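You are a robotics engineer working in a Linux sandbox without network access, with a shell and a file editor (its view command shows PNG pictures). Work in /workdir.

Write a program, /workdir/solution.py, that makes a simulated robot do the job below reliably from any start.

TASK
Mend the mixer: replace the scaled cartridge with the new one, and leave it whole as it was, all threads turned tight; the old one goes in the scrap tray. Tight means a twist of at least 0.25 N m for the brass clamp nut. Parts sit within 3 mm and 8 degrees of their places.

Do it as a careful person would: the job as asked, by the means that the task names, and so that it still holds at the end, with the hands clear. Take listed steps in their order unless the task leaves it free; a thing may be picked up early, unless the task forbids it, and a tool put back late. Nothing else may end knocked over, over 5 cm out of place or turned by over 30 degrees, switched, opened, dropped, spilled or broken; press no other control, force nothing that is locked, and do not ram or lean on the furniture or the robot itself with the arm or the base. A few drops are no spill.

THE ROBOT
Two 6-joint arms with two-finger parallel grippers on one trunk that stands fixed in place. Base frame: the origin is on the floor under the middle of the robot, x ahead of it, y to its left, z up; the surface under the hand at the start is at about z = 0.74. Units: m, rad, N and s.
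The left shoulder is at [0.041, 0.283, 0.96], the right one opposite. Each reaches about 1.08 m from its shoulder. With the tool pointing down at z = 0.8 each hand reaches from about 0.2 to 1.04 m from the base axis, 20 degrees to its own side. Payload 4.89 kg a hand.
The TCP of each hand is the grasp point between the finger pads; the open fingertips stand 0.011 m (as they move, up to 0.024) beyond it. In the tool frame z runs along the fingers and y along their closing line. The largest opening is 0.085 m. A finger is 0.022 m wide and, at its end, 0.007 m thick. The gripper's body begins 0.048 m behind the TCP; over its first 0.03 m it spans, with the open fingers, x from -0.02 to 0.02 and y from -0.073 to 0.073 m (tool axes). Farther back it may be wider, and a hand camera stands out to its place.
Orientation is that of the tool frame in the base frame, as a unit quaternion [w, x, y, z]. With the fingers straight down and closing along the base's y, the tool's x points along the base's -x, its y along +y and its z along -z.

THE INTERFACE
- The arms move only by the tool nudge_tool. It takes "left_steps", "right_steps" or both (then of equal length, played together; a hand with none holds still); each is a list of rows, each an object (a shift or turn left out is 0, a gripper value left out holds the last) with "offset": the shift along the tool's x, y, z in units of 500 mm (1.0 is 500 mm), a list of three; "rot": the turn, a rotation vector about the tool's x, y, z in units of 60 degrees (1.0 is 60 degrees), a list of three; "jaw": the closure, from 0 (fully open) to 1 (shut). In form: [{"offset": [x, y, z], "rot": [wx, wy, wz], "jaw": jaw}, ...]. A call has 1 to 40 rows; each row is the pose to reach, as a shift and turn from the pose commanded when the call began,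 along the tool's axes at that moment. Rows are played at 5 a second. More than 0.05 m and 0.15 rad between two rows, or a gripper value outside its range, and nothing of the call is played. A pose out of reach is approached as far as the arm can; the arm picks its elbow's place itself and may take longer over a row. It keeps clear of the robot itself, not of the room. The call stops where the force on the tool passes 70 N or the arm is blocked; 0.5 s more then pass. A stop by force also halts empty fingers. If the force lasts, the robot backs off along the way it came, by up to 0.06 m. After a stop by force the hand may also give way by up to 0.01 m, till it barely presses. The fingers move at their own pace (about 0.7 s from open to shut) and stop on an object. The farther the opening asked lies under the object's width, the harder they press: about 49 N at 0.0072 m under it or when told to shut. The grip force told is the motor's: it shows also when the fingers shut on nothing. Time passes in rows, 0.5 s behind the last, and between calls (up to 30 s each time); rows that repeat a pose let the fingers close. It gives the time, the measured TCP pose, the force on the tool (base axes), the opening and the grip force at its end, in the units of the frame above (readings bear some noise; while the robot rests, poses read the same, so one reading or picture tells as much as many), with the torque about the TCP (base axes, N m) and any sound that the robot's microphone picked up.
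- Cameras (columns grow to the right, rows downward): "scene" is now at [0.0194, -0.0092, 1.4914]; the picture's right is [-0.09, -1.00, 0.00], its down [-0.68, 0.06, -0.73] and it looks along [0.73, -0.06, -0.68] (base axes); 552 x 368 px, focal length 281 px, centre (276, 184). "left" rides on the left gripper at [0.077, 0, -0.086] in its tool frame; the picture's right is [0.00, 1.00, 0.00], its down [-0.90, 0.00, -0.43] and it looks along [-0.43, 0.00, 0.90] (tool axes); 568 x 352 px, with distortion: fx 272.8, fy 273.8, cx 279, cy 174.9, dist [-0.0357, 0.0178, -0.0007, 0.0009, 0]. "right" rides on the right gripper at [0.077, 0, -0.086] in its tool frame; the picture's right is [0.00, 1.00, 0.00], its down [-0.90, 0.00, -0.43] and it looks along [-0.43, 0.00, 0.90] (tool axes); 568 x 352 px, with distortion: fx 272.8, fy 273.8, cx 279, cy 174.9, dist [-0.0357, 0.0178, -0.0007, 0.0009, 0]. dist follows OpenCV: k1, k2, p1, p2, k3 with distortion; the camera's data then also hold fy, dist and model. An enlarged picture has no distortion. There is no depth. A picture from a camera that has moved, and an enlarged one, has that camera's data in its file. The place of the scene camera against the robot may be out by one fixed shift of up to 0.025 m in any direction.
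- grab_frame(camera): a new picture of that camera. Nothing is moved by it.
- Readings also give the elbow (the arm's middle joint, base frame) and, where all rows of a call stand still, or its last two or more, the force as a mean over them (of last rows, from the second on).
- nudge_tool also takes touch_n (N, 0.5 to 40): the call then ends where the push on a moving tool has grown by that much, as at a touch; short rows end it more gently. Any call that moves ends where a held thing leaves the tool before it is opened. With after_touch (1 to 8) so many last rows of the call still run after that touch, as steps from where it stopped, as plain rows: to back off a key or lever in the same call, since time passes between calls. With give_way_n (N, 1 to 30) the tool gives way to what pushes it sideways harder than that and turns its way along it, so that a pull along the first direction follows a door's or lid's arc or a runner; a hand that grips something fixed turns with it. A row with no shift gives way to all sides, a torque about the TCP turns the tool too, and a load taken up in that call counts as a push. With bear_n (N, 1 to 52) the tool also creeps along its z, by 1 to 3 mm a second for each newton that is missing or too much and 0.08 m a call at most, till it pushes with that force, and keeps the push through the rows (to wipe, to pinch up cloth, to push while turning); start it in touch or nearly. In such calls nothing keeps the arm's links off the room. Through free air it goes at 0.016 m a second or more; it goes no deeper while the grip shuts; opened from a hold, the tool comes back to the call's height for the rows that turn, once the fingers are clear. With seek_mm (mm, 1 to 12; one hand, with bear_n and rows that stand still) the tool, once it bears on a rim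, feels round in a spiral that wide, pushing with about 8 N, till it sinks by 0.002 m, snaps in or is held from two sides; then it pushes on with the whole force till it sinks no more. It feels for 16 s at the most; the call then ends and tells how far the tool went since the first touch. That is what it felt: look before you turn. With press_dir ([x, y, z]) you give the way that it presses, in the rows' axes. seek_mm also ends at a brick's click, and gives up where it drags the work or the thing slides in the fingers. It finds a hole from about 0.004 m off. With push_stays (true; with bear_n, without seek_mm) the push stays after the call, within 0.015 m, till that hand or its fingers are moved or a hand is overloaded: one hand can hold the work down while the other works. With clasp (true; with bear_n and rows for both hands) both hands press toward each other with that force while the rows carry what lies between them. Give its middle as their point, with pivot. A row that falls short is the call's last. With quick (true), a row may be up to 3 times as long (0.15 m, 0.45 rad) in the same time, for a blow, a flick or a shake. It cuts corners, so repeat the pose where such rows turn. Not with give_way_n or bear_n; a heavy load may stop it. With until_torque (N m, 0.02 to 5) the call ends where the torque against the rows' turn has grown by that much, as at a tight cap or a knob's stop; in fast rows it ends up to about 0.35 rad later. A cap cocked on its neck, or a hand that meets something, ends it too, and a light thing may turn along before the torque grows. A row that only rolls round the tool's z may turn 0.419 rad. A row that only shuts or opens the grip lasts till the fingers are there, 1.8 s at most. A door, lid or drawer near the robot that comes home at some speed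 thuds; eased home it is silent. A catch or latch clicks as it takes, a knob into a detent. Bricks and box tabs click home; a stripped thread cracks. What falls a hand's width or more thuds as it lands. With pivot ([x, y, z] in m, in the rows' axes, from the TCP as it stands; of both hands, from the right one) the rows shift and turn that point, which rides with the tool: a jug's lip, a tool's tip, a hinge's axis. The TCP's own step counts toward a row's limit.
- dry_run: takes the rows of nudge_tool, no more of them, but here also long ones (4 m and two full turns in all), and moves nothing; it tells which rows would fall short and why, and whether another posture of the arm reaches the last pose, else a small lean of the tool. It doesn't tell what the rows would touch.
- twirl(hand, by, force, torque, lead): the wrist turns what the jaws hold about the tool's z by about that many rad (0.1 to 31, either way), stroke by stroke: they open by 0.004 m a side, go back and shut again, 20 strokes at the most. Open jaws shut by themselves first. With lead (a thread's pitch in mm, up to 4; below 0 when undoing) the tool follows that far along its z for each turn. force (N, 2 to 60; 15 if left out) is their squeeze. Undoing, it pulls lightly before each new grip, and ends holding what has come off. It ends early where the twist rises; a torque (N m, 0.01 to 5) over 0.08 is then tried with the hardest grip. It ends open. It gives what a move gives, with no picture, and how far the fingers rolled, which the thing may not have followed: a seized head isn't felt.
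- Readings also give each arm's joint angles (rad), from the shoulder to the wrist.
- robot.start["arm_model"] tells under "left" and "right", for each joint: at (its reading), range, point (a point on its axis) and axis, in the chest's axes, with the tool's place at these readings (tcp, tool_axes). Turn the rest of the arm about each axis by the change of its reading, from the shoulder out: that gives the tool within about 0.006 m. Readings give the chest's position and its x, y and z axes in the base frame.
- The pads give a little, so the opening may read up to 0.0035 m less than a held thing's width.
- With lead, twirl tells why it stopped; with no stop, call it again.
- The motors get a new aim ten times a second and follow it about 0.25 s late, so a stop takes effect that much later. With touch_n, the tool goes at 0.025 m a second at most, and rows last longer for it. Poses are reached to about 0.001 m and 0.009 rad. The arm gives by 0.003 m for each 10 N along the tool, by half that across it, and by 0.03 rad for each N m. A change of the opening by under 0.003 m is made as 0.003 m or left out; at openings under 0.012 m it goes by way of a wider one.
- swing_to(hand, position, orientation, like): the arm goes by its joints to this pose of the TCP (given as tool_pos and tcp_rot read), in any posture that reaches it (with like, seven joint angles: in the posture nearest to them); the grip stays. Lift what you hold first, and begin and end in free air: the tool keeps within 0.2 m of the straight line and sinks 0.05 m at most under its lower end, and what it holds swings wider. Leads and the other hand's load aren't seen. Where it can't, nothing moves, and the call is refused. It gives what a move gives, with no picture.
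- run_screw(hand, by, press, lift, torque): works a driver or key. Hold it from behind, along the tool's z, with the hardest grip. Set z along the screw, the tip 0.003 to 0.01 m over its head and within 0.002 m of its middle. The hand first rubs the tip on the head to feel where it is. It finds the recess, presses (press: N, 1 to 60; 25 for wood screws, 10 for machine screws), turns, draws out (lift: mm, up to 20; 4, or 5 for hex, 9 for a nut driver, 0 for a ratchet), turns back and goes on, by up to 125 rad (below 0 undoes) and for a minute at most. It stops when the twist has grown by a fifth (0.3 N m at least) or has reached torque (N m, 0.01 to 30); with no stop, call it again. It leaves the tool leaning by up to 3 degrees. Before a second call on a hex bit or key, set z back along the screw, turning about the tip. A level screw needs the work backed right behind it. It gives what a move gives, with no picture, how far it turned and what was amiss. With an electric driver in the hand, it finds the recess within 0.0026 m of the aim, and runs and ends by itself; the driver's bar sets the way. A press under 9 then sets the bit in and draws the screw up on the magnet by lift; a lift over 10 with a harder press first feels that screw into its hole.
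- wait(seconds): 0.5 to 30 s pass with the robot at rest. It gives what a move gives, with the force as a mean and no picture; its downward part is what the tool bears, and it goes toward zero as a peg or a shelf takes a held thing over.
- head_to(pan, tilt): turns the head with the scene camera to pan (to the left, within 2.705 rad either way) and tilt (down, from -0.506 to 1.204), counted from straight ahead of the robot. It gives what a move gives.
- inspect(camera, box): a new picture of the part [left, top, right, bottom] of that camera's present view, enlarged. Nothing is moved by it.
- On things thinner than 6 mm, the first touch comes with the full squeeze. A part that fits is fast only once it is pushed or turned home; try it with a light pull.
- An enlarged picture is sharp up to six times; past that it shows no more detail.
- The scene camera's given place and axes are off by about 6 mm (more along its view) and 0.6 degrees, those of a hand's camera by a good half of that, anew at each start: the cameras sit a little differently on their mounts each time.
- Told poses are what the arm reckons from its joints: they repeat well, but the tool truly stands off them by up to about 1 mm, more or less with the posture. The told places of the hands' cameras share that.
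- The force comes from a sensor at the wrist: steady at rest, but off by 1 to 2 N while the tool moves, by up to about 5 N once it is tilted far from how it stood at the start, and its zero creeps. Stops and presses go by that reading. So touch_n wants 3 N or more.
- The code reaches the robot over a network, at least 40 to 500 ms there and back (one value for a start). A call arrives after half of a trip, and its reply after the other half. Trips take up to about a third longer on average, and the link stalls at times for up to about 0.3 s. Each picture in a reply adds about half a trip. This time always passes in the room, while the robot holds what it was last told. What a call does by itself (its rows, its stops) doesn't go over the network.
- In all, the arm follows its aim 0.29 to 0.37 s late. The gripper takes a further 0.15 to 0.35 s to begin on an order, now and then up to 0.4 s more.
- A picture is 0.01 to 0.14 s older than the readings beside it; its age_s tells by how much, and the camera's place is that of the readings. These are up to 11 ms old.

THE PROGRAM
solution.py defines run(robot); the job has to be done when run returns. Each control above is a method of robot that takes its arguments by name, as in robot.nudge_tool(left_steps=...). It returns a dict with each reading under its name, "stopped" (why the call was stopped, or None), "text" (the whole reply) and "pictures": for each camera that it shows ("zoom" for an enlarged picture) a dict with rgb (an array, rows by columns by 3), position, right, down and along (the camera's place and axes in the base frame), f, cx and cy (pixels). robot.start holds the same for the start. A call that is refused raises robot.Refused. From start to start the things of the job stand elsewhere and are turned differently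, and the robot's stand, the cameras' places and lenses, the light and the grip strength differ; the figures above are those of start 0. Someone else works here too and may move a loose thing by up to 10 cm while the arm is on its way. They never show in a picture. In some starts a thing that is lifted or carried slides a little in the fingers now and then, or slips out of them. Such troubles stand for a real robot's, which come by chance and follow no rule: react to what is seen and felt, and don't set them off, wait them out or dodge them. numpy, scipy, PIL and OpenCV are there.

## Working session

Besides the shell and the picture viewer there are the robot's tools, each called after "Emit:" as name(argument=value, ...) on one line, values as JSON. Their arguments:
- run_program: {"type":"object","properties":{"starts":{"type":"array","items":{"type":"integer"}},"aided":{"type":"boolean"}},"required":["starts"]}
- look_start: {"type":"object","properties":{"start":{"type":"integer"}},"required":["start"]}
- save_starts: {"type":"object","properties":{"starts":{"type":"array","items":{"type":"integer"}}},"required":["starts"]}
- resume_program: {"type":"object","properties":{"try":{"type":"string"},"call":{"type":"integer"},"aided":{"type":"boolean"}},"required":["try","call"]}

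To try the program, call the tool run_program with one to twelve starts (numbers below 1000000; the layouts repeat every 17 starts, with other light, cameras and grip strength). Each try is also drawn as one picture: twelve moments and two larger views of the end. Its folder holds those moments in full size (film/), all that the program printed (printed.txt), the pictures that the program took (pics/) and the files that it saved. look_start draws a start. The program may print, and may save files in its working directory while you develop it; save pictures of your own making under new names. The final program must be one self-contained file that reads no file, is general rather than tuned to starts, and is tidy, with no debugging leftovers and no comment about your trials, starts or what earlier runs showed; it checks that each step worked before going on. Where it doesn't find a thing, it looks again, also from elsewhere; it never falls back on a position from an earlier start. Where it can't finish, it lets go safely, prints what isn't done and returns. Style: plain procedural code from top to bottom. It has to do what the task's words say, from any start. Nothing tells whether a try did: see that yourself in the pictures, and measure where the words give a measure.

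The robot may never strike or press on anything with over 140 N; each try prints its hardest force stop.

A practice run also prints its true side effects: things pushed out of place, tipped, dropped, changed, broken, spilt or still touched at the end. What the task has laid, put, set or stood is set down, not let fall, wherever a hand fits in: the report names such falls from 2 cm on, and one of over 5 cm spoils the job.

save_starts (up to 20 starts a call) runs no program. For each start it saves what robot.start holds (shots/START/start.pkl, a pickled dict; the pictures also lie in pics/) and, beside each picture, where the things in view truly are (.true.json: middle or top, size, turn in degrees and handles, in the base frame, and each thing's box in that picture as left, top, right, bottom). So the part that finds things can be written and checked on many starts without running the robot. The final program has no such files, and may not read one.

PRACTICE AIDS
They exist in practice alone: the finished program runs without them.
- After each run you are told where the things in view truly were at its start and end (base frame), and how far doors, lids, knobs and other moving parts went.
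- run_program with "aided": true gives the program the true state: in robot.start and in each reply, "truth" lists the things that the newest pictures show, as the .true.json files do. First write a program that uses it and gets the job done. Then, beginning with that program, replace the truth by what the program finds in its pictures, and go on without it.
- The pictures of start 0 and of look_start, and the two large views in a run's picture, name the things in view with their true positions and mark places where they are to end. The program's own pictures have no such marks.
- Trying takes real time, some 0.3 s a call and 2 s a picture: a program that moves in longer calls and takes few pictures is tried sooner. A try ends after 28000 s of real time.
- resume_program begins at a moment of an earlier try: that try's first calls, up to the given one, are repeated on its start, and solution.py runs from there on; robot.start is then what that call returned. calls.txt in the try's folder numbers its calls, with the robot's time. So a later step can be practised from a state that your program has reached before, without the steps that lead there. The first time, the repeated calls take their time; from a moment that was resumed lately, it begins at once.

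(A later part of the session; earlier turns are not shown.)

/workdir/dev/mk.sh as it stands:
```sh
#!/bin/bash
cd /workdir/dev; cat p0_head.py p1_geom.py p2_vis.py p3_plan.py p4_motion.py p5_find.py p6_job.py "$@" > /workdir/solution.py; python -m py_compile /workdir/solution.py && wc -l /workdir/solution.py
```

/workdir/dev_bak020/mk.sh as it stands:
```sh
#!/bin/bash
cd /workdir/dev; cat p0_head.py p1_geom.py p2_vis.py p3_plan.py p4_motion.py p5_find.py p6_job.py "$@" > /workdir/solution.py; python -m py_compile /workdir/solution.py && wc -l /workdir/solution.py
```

```bash
cd /workdir; cat dev/p6_job.py
```

```text
# ---------------------------------------------------------------- loose parts

def user_of(name):
    return "left" if name == OLD else "right"


def free_spots(name):
    """Places on the table with room for a part and the hand, the handiest first."""
    spots = carry_over(world["mixer"], [[x, y, 0.01] for x in np.arange(-0.25, 0.03, 0.03) for y in np.arange(-0.45, 0.3, 0.03)])
    spots = spots[distances(spots, [*world["fixtures"].values(), *other_parts(name)]) > 0.095]
    spots = [np.r_[spot[:2], TABLE] for spot in spots
             if reaches(user_of(name), hand_frame([*spot[:2], TABLE + 0.17], 0), 0.02)]
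    return sorted(spots, key=lambda spot: apart(spot, carry_over(world["mixer"], [0, -0.15, 0])))


def plan_landing(hand, name, grasp, tilt, spots):
    """A pose in which the held part can be put on one of the spots with the hand tilted so, or None."""
    upright = (hand_frame(np.zeros(3), 0, tilt) @ grasp)[2, 2] > 0.7
    for spot in spots[:25]:
        for turn in (0, 0.8, -0.8, 1.57, -1.57, 2.3, -2.3)[0 if upright else 1:]:
            tool = hand_frame(np.zeros(3), heading(hand, hand_frame(spot, 0)) + turn, tilt)
            lowest = carry_over(tool @ grasp, MODELS[name]["points"])[:, 2].min()
            tool = shifted(tool, spot - np.r_[middle(name, tool @ grasp)[:2], lowest])
            way = [tool, backed(tool, 0.06), shifted(tool, UP * 0.09)]
            aside, height = clearance(hand, way, WIDTH[name] + 0.02)
            if all(reaches(hand, pose, 0.004) for pose in way) and aside > 0.006 and height > -0.004 and \
                    not is_dead_end(hand, tool) and clearance(hand, [tool], WIDTH[name], (name, grasp))[0] > 0.006:
                return tool @ grasp
    return None


def proper_grips(name, wanted):
    """Grips across a part's body, the best first: hand, tool pose, width, greatest lift, tilt to put it down with.

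    That tilt is None if the part can be used as it lies.  A part that is upside down is first laid
    on its side.  A fallen lever is taken with the fingertips, past its handle; it is turned about
    the handle's line, and let go while it still leans, to sink onto its underside by itself.
    """
    pose = world["places"][name]
    axis = pose[:3, 2]
    level, fallen_lever = abs(axis[2]) > 0.98, name == LEVER and axis[2] < 0.7
    yaws = yaw_of(pose) + np.arange(24) * np.pi / 12 if level else np.arctan2(axis[1], axis[0]) + np.array([0, np.pi])
    if fallen_lever and abs(pose[2, 1]) < 0.2:
        yaws = yaw_of(pose) + np.array([0.5, -0.5]) * np.pi
    grips = []
    for hand, yaw, tilt in itertools.product(SHOULDER, yaws, (0, 0.2, 0.36, 0.52, -0.25, -0.5, -0.8, -1.05)):
        off_key = abs(wrap(yaw - yaw_of(pose))) if name in (LEVER, NEW) and level else 0
        if name == LEVER and not fallen_lever and abs(np.sin(off_key)) > 0.3:
            continue
        cost = abs(tilt) + 0.1 * abs(wrap(yaw - heading(hand, hand_frame(pose[:3, 3], 0)))) + (hand != user_of(name))
        tool = hand_frame(carry_over(pose, UP * GRIP[name]), yaw, tilt)
        if wanted and hand == user_of(name) and (tilt >= 0 if name == OLD else tilt == 0 and axis[2] > 0.99 and off_key < 0.3):
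            grips.append((cost + off_key, hand, tool, WIDTH[name], 0.005, None))
        tool, lift = hand_frame(carry_over(pose, UP * (0.024 if axis[2] > -0.5 else 0.014)), yaw, tilt), 0.018
        if fallen_lever:
            tool, lift = backed(hand_frame(carry_over(pose, UP * 0.0025), yaw, tilt), 0.014), 0.005
        pitch = np.arctan2(axis @ direction(yaw), axis[2])
        turn = wrap(pitch + np.pi / 2) if abs(pitch) > 2.2 else pitch * (0.55 if fallen_lever else 1)
        for extra, final_tilt in ((10, tilt + turn), (20, tilt)):
            if -1.15 < final_tilt < 0.56:
                grips.append((cost + extra, hand, tool, WIDTH[name], lift, final_tilt))
    return [grip[1:] for grip in sorted(grips, key=lambda grip: grip[0])]


def pinches(name):
    """Any holds on a cramped part's body, handle or stem that may do to bring it into the open."""
    pose = world["places"][name]
    points = [middle(name, pose)] + [carry_over(block, [-reach * half[0], 0, reach * half[2]])
                                     for block, half, _ in part_blocks(name, pose)[1:2] for reach in (0, 0.6)]
    for hand, tilt, point in itertools.product(("right", "left"), (0, 0.35, -0.35, -0.7), points):
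        for width, yaw in itertools.product((0.012, 0.03, 0.045, 0.058, 0.07), np.arange(24) * np.pi / 12):
            yield hand, backed(hand_frame(point, yaw, tilt), 0.008), width, 0.011, tilt


def fit_fingers(hand, tool, width, greatest_lift):
    """The tool, lifted as little as gives the fingers room round a part, and their opening; or None."""
    for lift in np.arange(0, greatest_lift, 0.002):
        grip = shifted(tool, UP * lift)
        if min(clearance(hand, [grip], width + 0.008)) < 0.001:
            continue
        way = [backed(grip, back) for back in (0, 0.012, 0.025, 0.04)]
        if not all(reaches(hand, step, 0.001) for step in way + [shifted(grip, UP * 0.04)]):
            return None
        for gap, margin in ((min(width + 0.035, OPEN), 0.006), (width + 0.012, 0.002)):
            if clearance(hand, way, gap)[0] > margin:
                return grip, gap
    return None


def plan_grip(name, grips):
    """The first of these grips that has room: hand, tool pose, opening, and where the part is put if it isn't used; or None."""
    pose, spots = world["places"][name], free_spots(name)
    for hand, tool, width, greatest_lift, final_tilt in grips:
        room = not is_dead_end(hand, tool) and fit_fingers(hand, tool, width, greatest_lift)
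        if room and final_tilt is None:
            return hand, *room, None
        if room:
            del world["places"][name]
            landing = plan_landing(hand, name, np.linalg.inv(room[0]) @ pose, final_tilt, spots)
            world["places"][name] = pose
            if landing is not None:
                return hand, *room, landing
    return None


def set_down(hand, landing):
    """Put the held part down by touch so that it has this pose, draw the hand back and see that it lies there."""
    name, grasp = world["load"]
    planned = tool_for(landing, grasp)
    travel(hand, shifted(planned, UP * 0.035))
    seen = measure_grasp(hand)
    tool = shifted(tool_for(landing, world["load"][1]), UP * 0.03)
    if abs(tilt_of(tool) - tilt_of(planned)) > 0.06 and reaches(hand, tool) and clearance(hand, [tool], OPEN)[1] > 0.025:
        move(hand, tool)
    if not feel_down(hand, tool_pose(hand)[2, 3] - TABLE):
        raise Setback(f"the {name} didn't come down on the table")
    lowest = carry_over(held_pose(hand), MODELS[name]["points"])[:, 2].min()
    if seen and lowest > TABLE + 0.014:
        world["fixtures"]["something in the way"] = frame(np.r_[landing[:2, 3], TABLE]), [0.04, 0, lowest - TABLE], True
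        raise Setback(f"something is in the way under the {name}")
    let_go(hand)
    move(hand, backed(tool_pose(hand), 0.06), 0.015)
    world["fixtures"].pop("something in the way", None)
    confirm(hand, name)


def approach(hand, name, tool, gap):
    """Put the open fingers round a loose part and give its pose; None if a last look shows that it lies otherwise."""
    pose, exact = world["places"][name], world["ready"]
    travel(hand, backed(tool, 0.06 if reaches(hand, backed(tool, 0.06)) else 0.04), gap)
    view = confirm(hand, name)
    if view is None:
        return None
    seen = world["places"][name]
    if exact and name == NEW and not key_in_sight(view, seen):
        world["places"][name] = seen @ frame(np.zeros(3), np.pi / 2)
        return None
    offset = middle(name, seen) - middle(name, pose)
    turned = abs(wrap(yaw_of(seen) - yaw_of(pose))) if exact and name in (LEVER, NEW) else 0
    if np.hypot(*offset[:2]) > 0.004 or seen[:3, 2] @ pose[:3, 2] < (0.994 if exact else 0.98) or turned > 0.12:
        return None
    if move(hand, shifted(tool, offset * [1, 1, 0]), 0.005, touch_n=7):
        forget(name)
        raise Setback(f"the fingers met something on their way to the {name}")
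    return frame(seen[:3, 3], yaw_of(tool)) if exact and name in (DOME, NUT) else seen


def get_hold(name, wanted):
    """Grip a part ready for use if it's wanted and lies well; else put it, or a neighbour in the way, somewhere better."""
    if is_on_mixer(name):
        world["ready"] = name == OLD
        return take_off(user_of(name), name)
    centre = middle(name, world["places"][name])
    neighbours = [other for other in loose_parts()
                  if other != name and distances(centre[None], part_blocks(other, world["places"][other]))[0] < 0.07]
    for part, pinched in [(part, False) for part in [name] + neighbours] + [(name, True)]:
        plan = plan_grip(part, pinches(part) if pinched else proper_grips(part, wanted and part == name))
        if plan:
            hand, tool, gap, landing = plan
            world["ready"] = landing is None
            pose = approach(hand, part, tool, gap)
            if pose is not None:
                close_on(hand, part, pose, pinched)
                if not world["ready"]:
                    set_down(hand, landing)
            return
    forget(name)
    raise Setback(f"no hand can get at the {name} where it lies")


def locate(name):
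    """Have the hands empty and know where all parts are; gives this one's pose."""
    if world["load"]:
        put_aside(world["busy"])
    for _ in range(12):
        lost = [part for part in world["lost_at"] if part not in world["places"]]
        if not lost:
            return world["places"][name]
        search(lost[0])
    raise GiveUp("the parts can't be told apart")


def fetch(name):
    for _ in range(20):
        if world["load"] and world["ready"]:
            return
        locate(name)
        get_hold(name, True)
    raise GiveUp(f"the {name} couldn't be taken up")


def put_aside(hand):
    """Stand the held part on a free spot of the table."""
    name, grasp = world["load"]
    upright = np.arctan2(-grasp[0, 2], -grasp[2, 2])
    for tilt in (upright if -1.15 < upright < 0.56 else world["grip_tilt"], world["grip_tilt"]):
        landing = plan_landing(hand, name, grasp, tilt, free_spots(name))
        if landing is not None:
            return set_down(hand, landing)
    raise GiveUp(f"there is no room for the {name} on the table")


# ---------------------------------------------------------------- stripping the mixer

def grip_on_mixer(hand, name, yaw, tilt):
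    pose = frame(on_mixer(max(world["places"][name][2, 3] - world["mixer"][2, 3], SEAT[name]))[:3, 3], yaw_of(world["mixer"]))
    tool = hand_frame(carry_over(pose, UP * GRIP[name]), yaw, tilt)
    if np.linalg.norm(tool_pose(hand)[:3, 3] - tool[:3, 3]) > 0.01:
        travel(hand, backed(tool, 0.03), min(WIDTH[name] + 0.03, OPEN))
    if move(hand, tool, 0.005, touch_n=7):
        forget(name)
        raise Setback(f"the fingers met something on their way to the {name}")
    settle(hand, tool)
    close_on(hand, name, frame(pose[:3, 3], yaw) if name in (DOME, NUT) else pose)


def pull_off(hand, name):
    start = tool_pose(hand)[2, 3]
    for _ in range(9):
        nudge(hand, 0.003)
        if tool_pose(hand)[2, 3] > start + (0.012 if name in (OLD, NEW) else 0.004):
            return
    raise Setback(f"the {name} doesn't come off")


def unscrew(hand):
    """Undo the gripped nut stroke by stroke until a light pull lifts it."""
    for _ in range(12):
        roll(hand, -STROKE)
        start = tool_pose(hand)[2, 3]
        nudge(hand, 0.004)
        if tool_pose(hand)[2, 3] > start + 0.0025:
            return
        nudge(hand, -0.004)
        let_go(hand, 0.015)
        roll(hand, STROKE)
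        close_on(hand, NUT, frame(world["places"][NUT][:3, 3], yaw_of(tool_pose(hand))))
    raise Setback("the clamp nut doesn't come off")


def take_off(hand, name):
    """Free a part from the mixer and lift it clear."""
    facing = heading(hand, hover(hand))
    if name == NUT:
        grip_on_mixer(hand, name, facing - STROKE / 2, 0)
        unscrew(hand)
    else:
        grip_on_mixer(hand, name, *((facing, 0.3) if name == OLD else (yaw_of(world["mixer"]), 0)))
        pull_off(hand, name)
    rise = 0.025 if name == OLD else hover(hand)[2, 3] - tool_pose(hand)[2, 3]
    move(hand, shifted(tool_pose(hand), UP * rise), 0.008)


def strip(name):
    """Get a part off the mixer and onto the table."""
    for _ in range(10):
        x, y, z = carry_over(np.linalg.inv(world["mixer"]) @ locate(name), MODELS[name]["points"]).T
        if not np.any((np.hypot(x, y) < 0.08) & (z > 0.07)):
            return
        get_hold(name, False)
    raise GiveUp(f"the {name} couldn't be got off the mixer")


def locate_tray(hand):
    """Look at the tray from above; if it isn't seen whole there, from other places."""
    near = world["tray"][:3, 3] if "tray" in world else carry_over(world["mixer"], [0, 0.25, 0])
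    for back, height, aside in ((0.05, 0.2, 0), (0.1, 0.28, 0), (0.1, 0.3, 0.15), (0.1, 0.3, -0.15), (0.25, 0.32, 0)):
        facing = heading(hand, hand_frame(near, 0))
        tool = hand_frame(near - direction(facing) * back + [0, aside, height], facing, 0.3)
        if reaches(hand, tool, 0.005) and clearance(hand, [tool], opening(hand), world["load"])[0] > 0.02:
            travel(hand, tool)
            if find_tray(look(hand)):
                return
    raise GiveUp("the scrap tray isn't to be seen")


def is_in_tray(pose):
    centre = middle(OLD, pose)
    return "tray" in world and apart(centre, world["tray"][:3, 3]) < 0.055 and centre[2] < TABLE + 0.035


def scrap_old_cartridge():
    hand = "left"
    if world["load"] or not is_in_tray(locate(OLD)) or plan_grip(OLD, proper_grips(OLD, True)):
        fetch(OLD)
        locate_tray(hand)
        landing = plan_landing(hand, OLD, world["load"][1], world["grip_tilt"], [world["tray"][:3, 3]])
        if landing is None:
            world["ready"] = False
            raise Setback("the old cartridge can't be put in the tray as it is held")
        set_down(hand, landing)
    pose = locate(OLD)
    locate_tray(hand)
    if not is_in_tray(pose):
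        raise Setback("the old cartridge isn't in the tray")
    world["fixtures"]["scrap"] = frame(middle(OLD, pose)), [0.03, 0, 0.05], True
    del world["places"][OLD]
    world["lost_at"].pop(OLD, None)


# ---------------------------------------------------------------- building it up

def above_seat(hand):
    return held_pose(hand)[2, 3] - on_mixer(SEAT[world["load"][0]])[2, 3]


def offer(hand, name):
    """Line the held part up over its seat and lower it until it bears there; if it catches, feel for the way in."""
    travel(hand, tool_for(on_mixer(hover(hand)[2, 3] - world["mixer"][2, 3] - GRIP[name]), frame([0, 0, GRIP[name]], 0, np.pi)))
    seen = measure_grasp(hand)
    grasp = world["load"][1]
    x, y, turn = DITHER[world["offers"][name] % len(DITHER)]
    world["offers"][name] += 1
    for extra_tilt in (0, 0.012, 0.024, 0.036):
        start = tool_for(on_mixer(ENTRY[name] + 0.006) @ frame([x, y, 0], turn), grasp, extra_tilt)
        if reaches(hand, start):
            break
    if not seen or abs(tilt_of(start)) > 0.2 or abs(grasp[2, 3] - GRIP[name]) > 0.007 or not reaches(hand, start):
        world["ready"] = False
        raise Setback(f"the {name} sat badly in the fingers")
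    move(hand, start, 0.01)
    settle(hand, start)
    if not feel_down(hand, ENTRY[name] - SEAT[name] + 0.012):
        raise Setback(f"the {name} met nothing at its seat")
    if above_seat(hand) > PLAY[name]:
        play(hand, [np.eye(4)] * 3, bear_n=10, seek_mm=3)
    if above_seat(hand) > PLAY[name]:
        world["ready"] = world["offers"][name] % 2 == 1
        raise Setback(f"the {name} caught on an edge")


def release(hand):
    """Let go of a part on the mixer and rise clear of it."""
    let_go(hand)
    move(hand, hand_frame(hover(hand)[:3, 3], yaw_of(tool_pose(hand))), 0.01)


def press_from_above(hand, name):
    """Press on a part's top with the fingertips until it is home."""
    travel(hand, hover(hand), OPEN)
    play(hand, [np.eye(4)], {LEVER: 0.012, DOME: 0.03, NEW: 0.025}[name])
    top = on_mixer(SEAT[name] + (0.035 if name == NEW else MODELS[name]["height"]))[2, 3]
    if feel_down(hand, tool_pose(hand)[2, 3] - top - 0.016):
        push_down(hand, 48)
    move(hand, hover(hand), 0.005)


def is_home(name):
    """Seen at its seat, and, where it snaps on, last heard doing so."""
    above = look_on_mixer(name)
    if above is None:
        forget(name)
        raise Setback(f"the {name} isn't on the mixer")
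    return above < 0.0025 and (name in (NEW, NUT) or world["sounds"][-1:] == ["snap"])


def square_up(hand, name):
    """Turn the seated cartridge or lever to the middle of its play."""
    off = wrap(yaw_of(world["places"][name]) - yaw_of(world["mixer"]))
    if name in (NEW, LEVER) and abs(off) > 0.06:
        grip_on_mixer(hand, name, yaw_of(world["mixer"]), 0)
        play(hand, [frame(np.zeros(3), off * share) for share in (0.3, 0.6, 1, 1)], until_torque=0.3)
        release(hand)
        return True
    return False


def push_on(name):
    """Fit the new cartridge, the dome or the lever."""
    hand = "right"
    fetch(name)
    offer(hand, name)
    world["sounds"].clear()
    push_down(hand, 18)
    if name == NEW and above_seat(hand) > 0.006:
        world["ready"] = world["offers"][name] % 2 == 1
        raise Setback("the new cartridge's key isn't in the notch")
    release(hand)
    for attempt in range(4):
        home = is_home(name)
        if home and (attempt == 3 or not square_up(hand, name)):
            return
        if not home and attempt < 3:
            press_from_above(hand, name)
    if world["places"][name][2, 3] > on_mixer(SEAT[name] + 0.001)[2, 3]:
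        raise Setback(f"the {name} didn't go home")


def screw_on_nut():
    hand = "right"
    fetch(NUT)
    offer(hand, NUT)
    let_go(hand, 0.015)
    facing = heading(hand, hover(hand))
    move(hand, hand_frame(on_mixer(tool_pose(hand)[2, 3] - world["mixer"][2, 3])[:3, 3], facing + STROKE / 2))
    grip_on_mixer(hand, NUT, facing + STROKE / 2, 0)
    feel_down(hand, 0.005)
    for _ in range(8):
        if roll(hand, STROKE, 0.2, until_torque=0.25):
            break
        let_go(hand, 0.015)
        roll(hand, -STROKE)
        close_on(hand, NUT, frame(world["places"][NUT][:3, 3], yaw_of(tool_pose(hand))))
    twist = 0.0
    for _ in range(12):
        if twist < TIGHT:
            play(hand, [frame(np.zeros(3), 0.04)] * 4)
            twist = world["reading"][hand + "_torque"][2]
    release(hand)
    if not is_home(NUT) or twist < TIGHT:
        raise Setback("the clamp nut didn't come tight on its seat")


# ---------------------------------------------------------------- the job

def survey():
    hand = "right"
    find_mixer(hand)
    travel(hand, aim(hand, on_mixer(0)[:3, 3], 0.45, 0.3, yaw_of(world["mixer"])))
    view = look(hand)
    find_leaflet(view)
    find_tray(view)
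    calibrate(hand)
    world["lost_at"][NEW] = on_mixer(0)[:3, 3] + [0, -0.14, 0.1]


def back_off():
    """After a setback, take the strain off and lift the hand clear."""
    hand = world["busy"]
    level = TABLE + 0.1
    if "mixer" in world and is_at_mixer(hand):
        level = hover(hand)[2, 3]
        if world["load"] and world["load"][0] == NUT and above_seat(hand) < 0.007:
            let_go(hand)
    move(hand, shifted(tool_pose(hand), UP * np.clip(level - tool_pose(hand)[2, 3], 0, 0.1)), 0.008)


def persist(step, *arguments):
    for attempt in range(10):
        try:
            if attempt:
                back_off()
            return step(*arguments)
        except Setback as trouble:
            print("Trying again:", trouble)
    raise GiveUp("it went wrong too often")


def leave():
    """Put down whatever is held and take the hand clear."""
    if world["load"]:
        put_aside(world["busy"])
    rest(world["busy"])


def run(robot):
    world.clear()
    world.update(robot=robot, reading=robot.start, cameras={}, fixtures={}, places={}, lost_at={}, sounds=[],
                 offers=dict.fromkeys(SHAPES, 0), searches=dict.fromkeys(SHAPES, 0), load=None, ready=False, dead_ends=[],
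                 busy="right", rest_force=0.0)
    for hand in SHOULDER:
        picture = robot.start["pictures"][hand]
        height, width = picture["rgb"].shape[:2]
        lens = camera_of(picture, np.zeros(6))
        world["cameras"][hand] = dict(
            lens=lens, mount=np.linalg.inv(tool_pose(hand)) @ lens["pose"], size=np.array([width, height]),
            grey=np.median(picture["rgb"][:height // 2, width // 4:-width // 4], (0, 1)), correction=np.zeros(6))

    steps = [("find the mixer", survey),
             ("take off the lever", strip, LEVER),
             ("take off the dome cover", strip, DOME),
             ("undo the clamp nut", strip, NUT),
             ("put the old cartridge in the scrap tray", scrap_old_cartridge),
             ("fit the new cartridge", push_on, NEW),
             ("tighten the clamp nut", screw_on_nut),
             ("fit the dome cover", push_on, DOME),
             ("fit the lever", push_on, LEVER)]
    try:
        while steps:
            persist(*steps[0][1:])
            print("Done:", steps.pop(0)[0])
    except GiveUp as reason:
        print(f"Stopped, as {reason}. Not done: " + "; ".join(step[0] for step in steps))
    try:
        persist(leave)
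    except GiveUp as reason:
        print(f"The hands aren't clear, as {reason}")
```

```bash
cd /workdir/dev; cat dbg.py inj.py cfg.py sum.sh ed.py ev2.py
```

```text
# ================= development hooks (not part of the final program)
import pickle, time, traceback, sys
np.set_printoptions(precision=4, suppress=True, linewidth=200)
_D = dict(data=[], truth={}, n=0, calls=0)
_NAMES = {'tap lever': LEVER, 'dome cover': DOME, 'brass clamp nut': NUT, 'new cartridge': NEW, 'scaled cartridge': OLD}
def _stack():
    f = sys._getframe(2); out = []
    while f and f.f_code.co_name not in ('persist', 'run'):
        if not f.f_code.co_name.startswith(('_', '<')): out.append(f.f_code.co_name)
        f = f.f_back
    return '<'.join(out[:4])
class _Proxy:
    def __init__(s, r): s.r = r; s.start = r.start; s.Refused = r.Refused
    def nudge_tool(s, **k):
        if 'seek_mm' in k: print('     SEEK')
        r = s.r.nudge_tool(**k); h = 'left' if 'left_steps' in k else 'right'; _D['calls'] += 1
        old = world['reading']; world['reading'] = r; T = tool_pose(h); world['reading'] = old
        ex = [l for l in r['text'].split('\n') if not l.startswith(('t:', 'left_', 'right_', 'chest', 'head pan', 'right joints', 'left joints', 'truth', 'stopped'))]
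        print(f"#{_D['calls']} [{r['t']:.0f}] {_stack()[5:]} {h[0]} {T[:3,3]} y{np.degrees(yaw_of(T)):.1f} t{np.degrees(tilt_of(T)):.1f} F{r[h+'_contact_force']} Tz{r[h+'_torque'][2]} w{r[h+'_grip_width']} {(r['stopped'] or '').split('hand):')[-1].split(';')[0][:70]} {' | '.join(ex)[:200]}")
        return r
    def inspect(s, **k):
        r = s.r.inspect(**k); h = k['camera']; _D['calls'] += 1
        for o in r.get('truth', []):
            if o['name'] in _NAMES and 'centre' in o: _D['truth'][_NAMES[o['name']]] = o
        pic = dict(r['pictures']['zoom']); pic['jpg'] = cv2.imencode('.jpg', pic.pop('rgb'), [1, 96])[1]
        c = world['cameras'][h]
        _D['data'].append(dict(tag=_stack()[5:], call=_D['calls'], hand=h, pic=pic, truth=r.get('truth'), tool=tool_pose(h), w=opening(h), grey=c['grey'], fix=c['correction'].copy(), fits=[],
            world={k: pickle.loads(pickle.dumps(world.get(k))) for k in ('mixer', 'places', 'fixtures', 'load')}))
        return r
_fit = fit
def fit(view, name, guesses, *a, **k):
    t0 = time.process_time(); s, T = _fit(view, name, guesses, *a, **k); o = _D['truth'].get(name)
    _D['data'][-1]['fits'].append((name, s, T))
    print(f"     fit#{len(_D['data'])-1} {_stack()} {name} n={len(view)} {time.process_time()-t0:.0f}s s={s:.2f} p={T[:3,3]} c={carry_over(T, [-0.0325 * (name == LEVER), 0, MODELS[name]['height'] / 2 + 0.004 * (name == LEVER)])} yaw={np.degrees(yaw_of(T)):.1f} lean={np.degrees(lean_of(T)):.1f}", f"TRUE {o['centre']} z0={o['foot_top_z'][0]} yaw={np.degrees(wrap(np.radians(o['yaw']+90))):.0f} tilt={o['tilt']}" if o else '')
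    return s, T
_offer = offer
def offer(hand, name):
    try: _offer(hand, name)
    finally:
        if world['load']: g = world['load'][1]; print(f"     OFFER {name} above={above_seat(hand)*1e3:.1f} grasp={g[:3,3]*1e3} tilt={np.degrees(np.arctan2(-g[0,2],-g[2,2])):.1f} spin={np.degrees(np.arctan2(g[1,0],g[1,1])):.1f}")
_lom = look_on_mixer
def look_on_mixer(name):
    r = _lom(name); print(f"     ONMIXER {name} {r if r is None else (round(r*1e3,2), round(np.degrees(yaw_of(world['places'][name])),1))} true {_D['truth'].get(name, {}).get('yaw')} {world['sounds']}"); return r
_cal = calibrate
def calibrate(hand):
    _cal(hand); print('     CAL', world['cameras'][hand]['correction'], world['mixer'][:3, 3], np.degrees(yaw_of(world['mixer'])), {k: v[0][:3, 3] for k, v in world['fixtures'].items() if k == 'leaflet'}, world.get('tray', np.eye(4))[:3, 3])
_run = run
def run(robot):
    try: _run(_Proxy(robot))
    except Exception: print('CRASH', traceback.format_exc())
    pickle.dump(_D['data'], open('data.pkl', 'wb'))
    print('END' + ' ' * 2500)

# ================= drop injection (development only)
_I = dict(rng=None, n=0)
_nudge0 = _Proxy.nudge_tool
def _nudge(s, **k):
    if _I['rng'] is None: _I['rng'] = np.random.default_rng(int(abs(np.array(s.start['right_tool_pos']) @ [1e4, 1e6, 1e8])) + SALT)
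    rng = _I['rng']; h = 'left' if 'left_steps' in k else 'right'; rows = k[h + '_steps']; tag = _stack()
    far = np.linalg.norm(rows[-1]['offset'][:2]) > 0.1 and tool_pose(h)[2, 3] > 0.83
    over = 'move<offer' in tag and 'settle' not in tag and 'feel' not in tag or 'move<take_off' in tag
    p = 0 if not world['load'] or _I['n'] >= MAXD or len(k) > 1 else P_FAR.get(world['load'][0], 0) * far + P_OVER.get(world['load'][0], 0) * over
    if rng.random() >= p: return _nudge0(s, **k)
    _I['n'] += 1; n = int(rng.integers(1, len(rows) + 1)); name = world['load'][0]
    pitch = rng.choice([0, rng.uniform(-0.7, 0.4), rng.uniform(-0.9, -0.3)]) if far else rng.uniform(-0.15, 0.15)
    if name == LEVER and not far: pitch = rng.uniform(-0.3, 0.1)
    rows = [dict(r) for r in rows]; m = int(abs(pitch) / 0.1) + 1
    R0 = Rotation.from_rotvec(np.array(rows[n - 1]['rot']) * np.pi / 3)
    out = rows[:n] + [dict(offset=rows[n - 1]['offset'], rot=((R0 * Rotation.from_rotvec([0, -pitch * j / m, 0])).as_rotvec() * 3 / np.pi).tolist()) for j in range(1, m + 1)]
    out += [dict(out[-1], jaw=0.0)] * 8
    print(f'     INJECT {name} far={far} pitch={pitch:.2f}')
    r = _nudge0(s, **{h + '_steps': out[:40]})
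    if not far: r = _nudge0(s, **{h + '_steps': [dict(offset=[0, 0, -0.01 * j], rot=[0, 0, 0]) for j in range(1, 3)]})
    return dict(r, stopped='the held thing left the tool')
_Proxy.nudge_tool = _nudge
SALT = 2; MAXD = 4; P_FAR = {LEVER: 0.6, DOME: 0.3, NUT: 0.3, NEW: 0.4, OLD: 0.3}; P_OVER = {}
#!/bin/bash
for f in "$@"; do echo "== $f"; grep -E "Trying|Stopped|CRASH|Error|OFFER|ONMIXER|CAL|aren't clear|INJECT|SEEK" $f/printed.txt | cut -c1-190; done
def sub(f,a,b):
    s=open(f).read(); assert s.count(a)==1,(f,a,s.count(a)); open(f,'w').write(s.replace(a,b))
def func(f,name,new):
    import re
    s=open(f).read(); m=re.search(r'^def '+name+r'\(.*?(?=^\S|\Z)', s.replace('\ndef '+name+'(', '\ndef '+name+'(',1), re.S|re.M)
    i=s.index('def '+name+'(') if s.startswith('def '+name+'(') else s.index('\ndef '+name+'(')+1
    m=re.search(r'\n\n\n(?=\S)', s[i:]); j=i+m.start()+1 if m else len(s)
    open(f,'w').write(s[:i]+new.strip('\n')+'\n'+s[j:] if new.strip() else s[:i]+s[j+2:])
import sys, pickle, os, glob
from data import sheet
src = ''.join(open(f'/workdir/dev/{f}').read() for f in ('p0_head.py','p1_geom.py','p2_vis.py','p3_plan.py','p4_motion.py','p5_find.py','p6_job.py'))
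exec(src)
np.set_printoptions(precision=2, suppress=True, linewidth=200)
NAMES = {'tap lever': LEVER, 'dome cover': DOME, 'brass clamp nut': NUT, 'new cartridge': NEW, 'scaled cartridge': OLD}
def true_pose(o):
    name = NAMES[o['name']]; a = np.radians(o['yaw'] - 90)
    c = np.array(o['centre']) - direction(a) * {LEVER: 0.0325, NEW: 0.0015, OLD: 0.0015}.get(name, 0); c[2] = o['foot_top_z'][0]
    return frame(c, a + np.pi)
def cases(run):
    D = pickle.load(open(f'/workdir/runs/{run}/data.pkl', 'rb'))
    for i, d in enumerate(D):
        d['run'], d['i'] = run, i
        d['T'] = {NAMES[o['name']]: (true_pose(o), o) for o in d['truth'] or [] if o['name'] in NAMES and 'centre' in o}
    return D
def view_of(d):
    if 'rgb' not in d['pic']: d['pic']['rgb'] = cv2.imdecode(d['pic']['jpg'], 1)
    return dict(make_view(d['pic'], d['grey'], d['fix'], d['tool'], d['w']), picture=d['pic'])
def draw(d, fits=None, sc=2):
    v = view_of(d); im = np.clip(d['pic']['rgb'] * (130 / d['grey']), 0, 255).astype('u1')
    im = cv2.resize(im, None, fx=sc, fy=sc, interpolation=cv2.INTER_CUBIC)
    for name, s, T in (d['fits'][-1:] if fits is None else fits):
        for u in image_outline(v, name, T)[1]: cv2.circle(im, tuple(np.round((u + .5) * sc - .5).astype(int).tolist()), max(1, sc // 2 + (sc == 2)) , (0, 255, 0), -1)
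    return im
def show(ds, cols=3, sc=1.1):
    sheet([draw(d) for d in ds], [f"{d['run']} {d['i']} {d['tag'][:40]} " + ' '.join('%.2f' % f[1] for f in d['fits']) for d in ds], cols, sc)
if __name__ == '__main__':
    ds = []
    for a in sys.argv[1:]:
        run, ids = a.split(':'); D = cases(run); ds += [D[int(i)] for i in ids.split(',')]
    show(ds, *((2, 1.4) if len(ds) <= 4 else (3, 1.1) if len(ds) <= 9 else (4, 0.85)))
```

```bash
cd /workdir/dev; echo 'SALT = 3; MAXD = 3; P_FAR = {LEVER: 0.5, DOME: 0.3, NUT: 0.3, NEW: 0.4, OLD: 0.3}; P_OVER = {}' > cfg.py; ./mk.sh dbg.py inj.py cfg.py
```

```text
1512 /workdir/solution.py
```

Emit:
run_program(starts=[15,19,24,26,30,32,33,34,35,36,37,38], aided=true)

```text
start 15: the program ran to its end; ended at 897 s after 594 calls; force stops 0; side effects: mixer dome on the floor; picture: runs/022_start15/film.png
truly, at the start (base frame, m): new cartridge middle [0.735, -0.067, 0.773], turned 84.0 degrees; dome cover middle [0.65, -0.09, 0.841], turned -90.0 degrees; tap lever middle [0.618, -0.09, 0.881], turned -90.0 degrees; scrap tray top [0.607, 0.146, 0.744], turned -79.0 degrees; scrap tray middle [0.607, 0.146, 0.751], turned -79.0 degrees
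truly, at the end (base frame, m): new cartridge middle [0.649, -0.09, 0.851], turned -90.0 degrees; brass clamp nut middle [0.65, -0.09, 0.841], turned -124.0 degrees; dome cover middle [-1.339, -0.491, 0.028], turned 38.0 degrees; tap lever middle [0.759, -0.189, 0.754], turned -90.0 degrees; scaled cartridge middle [0.6, 0.144, 0.777], turned -74.0 degrees; scrap tray top [0.607, 0.146, 0.744], turned -79.0 degrees; scrap tray middle [0.607, 0.146, 0.751], turned -79.0 degrees

start 19: the program ran to its end; ended at 887 s after 526 calls; force stops 0; side effects: none; picture: runs/022_start19/film.png
truly, at the start (base frame, m): new cartridge middle [0.872, 0.048, 0.773], turned 46.0 degrees; dome cover middle [0.75, 0.01, 0.841], turned -90.0 degrees; tap lever middle [0.718, 0.01, 0.881], turned -90.0 degrees; scrap tray top [0.642, 0.274, 0.744], turned -129.0 degrees; scrap tray middle [0.642, 0.274, 0.751], turned -129.0 degrees
truly, at the end (base frame, m): new cartridge middle [0.764, 0.018, 0.854], turned -68.0 degrees; brass clamp nut middle [0.657, -0.394, 0.756], turned -27.0 degrees; dome cover middle [0.77, -0.229, 0.761], turned -85.0 degrees; tap lever middle [0.625, -0.197, 0.759], turned -93.0 degrees; scaled cartridge middle [0.633, 0.27, 0.777], turned -71.0 degrees; scrap tray top [0.642, 0.274, 0.744], turned -129.0 degrees; scrap tray middle [0.642, 0.274, 0.751], turned -129.0 degrees

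start 24: the program ran to its end; ended at 776 s after 469 calls; force stops 0; side effects: none; picture: runs/022_start24/film.png
truly, at the start (base frame, m): new cartridge middle [0.735, -0.115, 0.773], turned 91.0 degrees; dome cover middle [0.85, 0.01, 0.841], turned -90.0 degrees; tap lever middle [0.818, 0.01, 0.881], turned -90.0 degrees; scrap tray top [0.877, 0.222, 0.744], turned -97.0 degrees; scrap tray middle [0.877, 0.222, 0.751], turned -97.0 degrees
truly, at the end (base frame, m): new cartridge middle [0.849, 0.01, 0.851], turned -90.0 degrees; dome cover middle [0.85, 0.01, 0.841], turned -92.0 degrees; tap lever middle [0.818, 0.01, 0.881], turned -90.0 degrees; scaled cartridge middle [0.871, 0.22, 0.777], turned -76.0 degrees; scrap tray top [0.877, 0.222, 0.744], turned -97.0 degrees

start 26: the program ran to its end; ended at 962 s after 595 calls; force stops 0; side effects: mixer old was dropped, not set down; picture: runs/022_start26/film.png
truly, at the start (base frame, m): new cartridge middle [0.715, -0.151, 0.773], turned 72.0 degrees; dome cover middle [0.75, 0.01, 0.841], turned -90.0 degrees; tap lever middle [0.718, 0.01, 0.881], turned -90.0 degrees; scrap tray top [0.627, 0.197, 0.744], turned -124.0 degrees; scrap tray middle [0.627, 0.197, 0.751], turned -124.0 degrees
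truly, at the end (base frame, m): new cartridge middle [0.749, 0.01, 0.851], turned -87.0 degrees; dome cover middle [0.75, 0.01, 0.841], turned -90.0 degrees; tap lever middle [0.718, 0.009, 0.882], turned -89.0 degrees; scaled cartridge middle [0.628, 0.201, 0.777], turned 160.0 degrees; scrap tray top [0.629, 0.197, 0.744], turned -123.0 degrees; scrap tray middle [0.629, 0.197, 0.751], turned -123.0 degrees

start 30: the program ran to its end; ended at 712 s after 414 calls; force stops 0; side effects: mixer nut on the floor; picture: runs/022_start30/film.png
truly, at the start (base frame, m): new cartridge middle [0.985, -0.091, 0.773], turned 158.0 degrees; dome cover middle [0.85, -0.09, 0.841], turned -90.0 degrees; tap lever middle [0.818, -0.09, 0.881], turned -90.0 degrees; scrap tray top [0.879, 0.154, 0.744], turned -124.0 degrees
truly, at the end (base frame, m): new cartridge middle [0.985, -0.091, 0.773], turned 158.0 degrees; dome cover middle [0.69, -0.21, 0.761], turned -83.0 degrees; tap lever middle [0.808, -0.299, 0.759], turned -91.0 degrees; scaled cartridge middle [0.848, -0.09, 0.851], turned -90.0 degrees; scrap tray top [0.879, 0.154, 0.744], turned -124.0 degrees

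start 32: the program ran to its end; ended at 1088 s after 593 calls; force stops 0; side effects: none; picture: runs/022_start32/film.png
truly, at the start (base frame, m): new cartridge middle [0.735, -0.067, 0.773], turned 84.0 degrees; dome cover middle [0.65, -0.09, 0.841], turned -90.0 degrees; tap lever middle [0.618, -0.09, 0.881], turned -90.0 degrees; scrap tray top [0.607, 0.146, 0.744], turned -79.0 degrees; scrap tray middle [0.607, 0.146, 0.751], turned -79.0 degrees
truly, at the end (base frame, m): new cartridge middle [0.649, -0.09, 0.851], turned -90.0 degrees; dome cover middle [0.65, -0.09, 0.841], turned -160.0 degrees; tap lever middle [0.618, -0.09, 0.881], turned -90.0 degrees; scaled cartridge middle [0.607, 0.143, 0.777], turned -66.0 degrees; scrap tray top [0.607, 0.146, 0.744], turned -79.0 degrees; scrap tray middle [0.607, 0.146, 0.751], turned -79.0 degrees

start 33: the program ran to its end; ended at 546 s after 395 calls; force stops 0; side effects: mixer nut on the floor; picture: runs/022_start33/film.png
truly, at the start (base frame, m): new cartridge middle [0.845, -0.176, 0.773], turned -133.0 degrees; dome cover middle [0.8, -0.04, 0.841], turned -90.0 degrees; tap lever middle [0.768, -0.04, 0.881], turned -90.0 degrees; scrap tray top [0.781, 0.227, 0.744], turned -109.0 degrees; scrap tray middle [0.781, 0.227, 0.751], turned -109.0 degrees
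truly, at the end (base frame, m): new cartridge middle [0.883, -0.193, 0.773], turned -171.0 degrees; dome cover middle [0.76, -0.251, 0.761], turned -87.0 degrees; tap lever middle [0.928, -0.084, 0.759], turned 53.0 degrees; scaled cartridge middle [0.799, -0.04, 0.851], turned -90.0 degrees; scrap tray top [0.781, 0.227, 0.744], turned -109.0 degrees

start 34: the program ran to its end; ended at 874 s after 457 calls; force stops 0; side effects: none; picture: runs/022_start34/film.png
truly, at the start (base frame, m): new cartridge middle [0.657, -0.191, 0.773], turned 171.0 degrees; dome cover middle [0.8, -0.09, 0.841], turned -90.0 degrees; tap lever middle [0.768, -0.09, 0.881], turned -90.0 degrees; scrap tray top [0.792, 0.143, 0.744], turned -101.0 degrees
truly, at the end (base frame, m): new cartridge middle [0.799, -0.09, 0.851], turned -90.0 degrees; dome cover middle [0.8, -0.09, 0.841], turned -26.0 degrees; tap lever middle [0.768, -0.09, 0.881], turned -91.0 degrees; scaled cartridge middle [0.782, 0.146, 0.777], turned -78.0 degrees; scrap tray top [0.792, 0.153, 0.744], turned -101.0 degrees

start 35: the program ran to its end; ended at 527 s after 349 calls; force stops 0; side effects: none; picture: runs/022_start35/film.png
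truly, at the start (base frame, m): new cartridge middle [0.765, -0.23, 0.773], turned 76.0 degrees; dome cover middle [0.7, -0.04, 0.841], turned -90.0 degrees; tap lever middle [0.668, -0.04, 0.881], turned -90.0 degrees; scrap tray top [0.76, 0.235, 0.744], turned -73.0 degrees; scrap tray middle [0.76, 0.235, 0.751], turned -73.0 degrees
truly, at the end (base frame, m): new cartridge middle [0.765, -0.23, 0.773], turned 76.0 degrees; dome cover middle [0.657, -0.31, 0.761], turned -87.0 degrees; tap lever middle [0.596, -0.165, 0.754], turned 68.0 degrees; scaled cartridge middle [0.699, -0.04, 0.851], turned -90.0 degrees; scrap tray top [0.76, 0.235, 0.744], turned -73.0 degrees; scrap tray middle [0.76, 0.235, 0.751], turned -73.0 degrees

start 36: the program ran to its end; ended at 1016 s after 635 calls; force stops 0; side effects: none; picture: runs/022_start36/film.png
truly, at the start (base frame, m): new cartridge middle [0.872, 0.048, 0.773], turned 46.0 degrees; dome cover middle [0.75, 0.01, 0.841], turned -90.0 degrees; tap lever middle [0.718, 0.01, 0.881], turned -90.0 degrees; scrap tray top [0.642, 0.274, 0.744], turned -129.0 degrees; scrap tray middle [0.642, 0.274, 0.751], turned -129.0 degrees
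truly, at the end (base frame, m): new cartridge middle [0.749, 0.01, 0.851], turned -90.0 degrees; dome cover middle [0.75, 0.01, 0.841], turned -86.0 degrees; tap lever middle [0.718, 0.01, 0.881], turned -90.0 degrees; scaled cartridge middle [0.639, 0.271, 0.777], turned -71.0 degrees; scrap tray top [0.642, 0.274, 0.744], turned -129.0 degrees; scrap tray middle [0.642, 0.274, 0.751], turned -129.0 degrees

start 37: the program ran to its end; ended at 799 s after 417 calls; force stops 0; side effects: none; picture: runs/022_start37/film.png
truly, at the start (base frame, m): new cartridge middle [0.689, -0.23, 0.773], turned -163.0 degrees; dome cover middle [0.75, -0.09, 0.841], turned -90.0 degrees; tap lever middle [0.718, -0.09, 0.881], turned -90.0 degrees; scrap tray top [0.673, 0.105, 0.744], turned -113.0 degrees; scrap tray middle [0.673, 0.105, 0.751], turned -113.0 degrees
truly, at the end (base frame, m): new cartridge middle [0.748, -0.09, 0.851], turned -90.0 degrees; dome cover middle [0.75, -0.09, 0.841], turned -92.0 degrees; tap lever middle [0.718, -0.09, 0.881], turned -90.0 degrees; scaled cartridge middle [0.672, 0.101, 0.777], turned -79.0 degrees; scrap tray top [0.673, 0.105, 0.744], turned -113.0 degrees

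start 38: the program ran to its end; ended at 710 s after 462 calls; force stops 0; side effects: none; picture: runs/022_start38/film.png
truly, at the start (base frame, m): new cartridge middle [0.735, -0.155, 0.773], turned -55.0 degrees; dome cover middle [0.75, 0.01, 0.841], turned -90.0 degrees; tap lever middle [0.718, 0.01, 0.881], turned -90.0 degrees; scrap tray top [0.655, 0.314, 0.744], turned -56.0 degrees
truly, at the end (base frame, m): new cartridge middle [0.749, 0.01, 0.851], turned -90.0 degrees; dome cover middle [0.75, 0.01, 0.841], turned -88.0 degrees; tap lever middle [0.718, 0.01, 0.881], turned -90.0 degrees; scaled cartridge middle [0.653, 0.314, 0.777], turned -58.0 degrees; scrap tray top [0.655, 0.314, 0.744], turned -56.0 degrees; scrap tray middle [0.655, 0.314, 0.751], turned -56.0 degrees
```

```bash
cd /workdir; for f in runs/022_*; do echo "== $f"; grep -E "Trying|Stopped|CRASH|Error|aren't clear|INJECT|SEEK" $f/printed.txt | cut -c1-150; done
```

```text
== runs/022_start15
     INJECT lever far=True pitch=0.00
Trying again: the lever slipped out of the fingers
     INJECT dome cover far=True pitch=-0.42
Trying again: the dome cover slipped out of the fingers
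Stopped, as the dome cover isn't to be found. Not done: fit the dome cover; fit the lever
Trying again: the right hand found no way to its place
Trying again: the right hand found no way to its place
Trying again: the right hand found no way to its place
Trying again: the right hand found no way to its place
Trying again: the right hand found no way to its place
Trying again: the right hand found no way to its place
Trying again: the right hand found no way to its place
Trying again: the right hand found no way to its place
Trying again: the right hand found no way to its place
Trying again: the right hand found no way to its place
The hands aren't clear, as it went wrong too often
== runs/022_start19
     INJECT lever far=True pitch=-0.42
Trying again: the lever slipped out of the fingers
     INJECT clamp nut far=True pitch=-0.37
Trying again: the clamp nut slipped out of the fingers
     INJECT new cartridge far=True pitch=-0.02
Trying again: the new cartridge slipped out of the fingers
Stopped, as the new cartridge isn't to be found. Not done: fit the new cartridge; tighten the clamp nut; fit the dome cover; fit the lever
== runs/022_start24
     INJECT new cartridge far=True pitch=-0.14
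Trying again: the new cartridge slipped out of the fingers
     INJECT new cartridge far=True pitch=-0.03
Trying again: the new cartridge slipped out of the fingers
     INJECT clamp nut far=True pitch=0.00
Trying again: the clamp nut slipped out of the fingers
Trying again: the lever slipped out of the fingers
     SEEK
== runs/022_start26
     INJECT lever far=True pitch=-0.44
Trying again: the lever slipped out of the fingers
     INJECT clamp nut far=True pitch=-0.53
Trying again: the clamp nut slipped out of the fingers
     INJECT old cartridge far=True pitch=0.19
Trying again: the old cartridge slipped out of the fingers
Trying again: the fingers met something on their way to the old cartridge
Trying again: the fingers met something on their way to the old cartridge
Trying again: the fingers met something on their way to the old cartridge
Trying again: the fingers met something on their way to the old cartridge
Trying again: the fingers met something on their way to the old cartridge
Trying again: the fingers met something on their way to the old cartridge
Trying again: the fingers met something on their way to the old cartridge
Trying again: the right hand found no way to its place
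Trying again: the new cartridge's key isn't in the notch
Trying again: the new cartridge's key isn't in the notch
     SEEK
     SEEK
== runs/022_start30
     INJECT lever far=True pitch=-0.52
Trying again: the lever shifted in the fingers
     INJECT clamp nut far=True pitch=-0.49
Trying again: the clamp nut slipped out of the fingers
Stopped, as the clamp nut isn't to be found. Not done: undo the clamp nut; put the old cartridge in the scrap tray; fit the new cartridge; tighten the
== runs/022_start32
     INJECT lever far=True pitch=-0.32
Trying again: the lever slipped out of the fingers
     INJECT clamp nut far=True pitch=-0.38
Trying again: the clamp nut slipped out of the fingers
     INJECT dome cover far=True pitch=-0.05
Trying again: the dome cover slipped out of the fingers
== runs/022_start33
     INJECT lever far=True pitch=0.00
Trying again: the lever slipped out of the fingers
     INJECT clamp nut far=True pitch=-0.55
Trying again: the clamp nut slipped out of the fingers
Stopped, as the clamp nut isn't to be found. Not done: undo the clamp nut; put the old cartridge in the scrap tray; fit the new cartridge; tighten the
== runs/022_start34
     INJECT lever far=True pitch=-0.27
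Trying again: the lever slipped out of the fingers
     INJECT dome cover far=True pitch=-0.01
Trying again: the dome cover slipped out of the fingers
     INJECT lever far=True pitch=0.00
Trying again: the lever slipped out of the fingers
== runs/022_start35
     INJECT lever far=True pitch=0.00
Trying again: the lever slipped out of the fingers
     INJECT clamp nut far=True pitch=-0.46
Trying again: the clamp nut slipped out of the fingers
Stopped, as the clamp nut isn't to be found. Not done: undo the clamp nut; put the old cartridge in the scrap tray; fit the new cartridge; tighten the
== runs/022_start36
Trying again: the new cartridge slipped out of the fingers
     INJECT lever far=True pitch=0.00
Trying again: the lever slipped out of the fingers
     INJECT lever far=True pitch=0.06
Trying again: the lever slipped out of the fingers
     INJECT lever far=True pitch=0.00
Trying again: the lever slipped out of the fingers
Trying again: the lever slipped out of the fingers
Trying again: the lever slipped out of the fingers
Trying again: the lever slipped out of the fingers
== runs/022_start37
     INJECT clamp nut far=True pitch=-0.18
Trying again: the clamp nut slipped out of the fingers
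     INJECT new cartridge far=True pitch=-0.64
Trying again: the new cartridge slipped out of the fingers
Trying again: the right hand found no way to its place
     INJECT lever far=True pitch=-0.88
Trying again: the lever shifted in the fingers
== runs/022_start38
     INJECT clamp nut far=True pitch=-0.09
Trying again: the clamp nut slipped out of the fingers
     INJECT old cartridge far=True pitch=0.00
Trying again: the old cartridge slipped out of the fingers
     INJECT new cartridge far=True pitch=-0.26
Trying again: the new cartridge slipped out of the fingers
```

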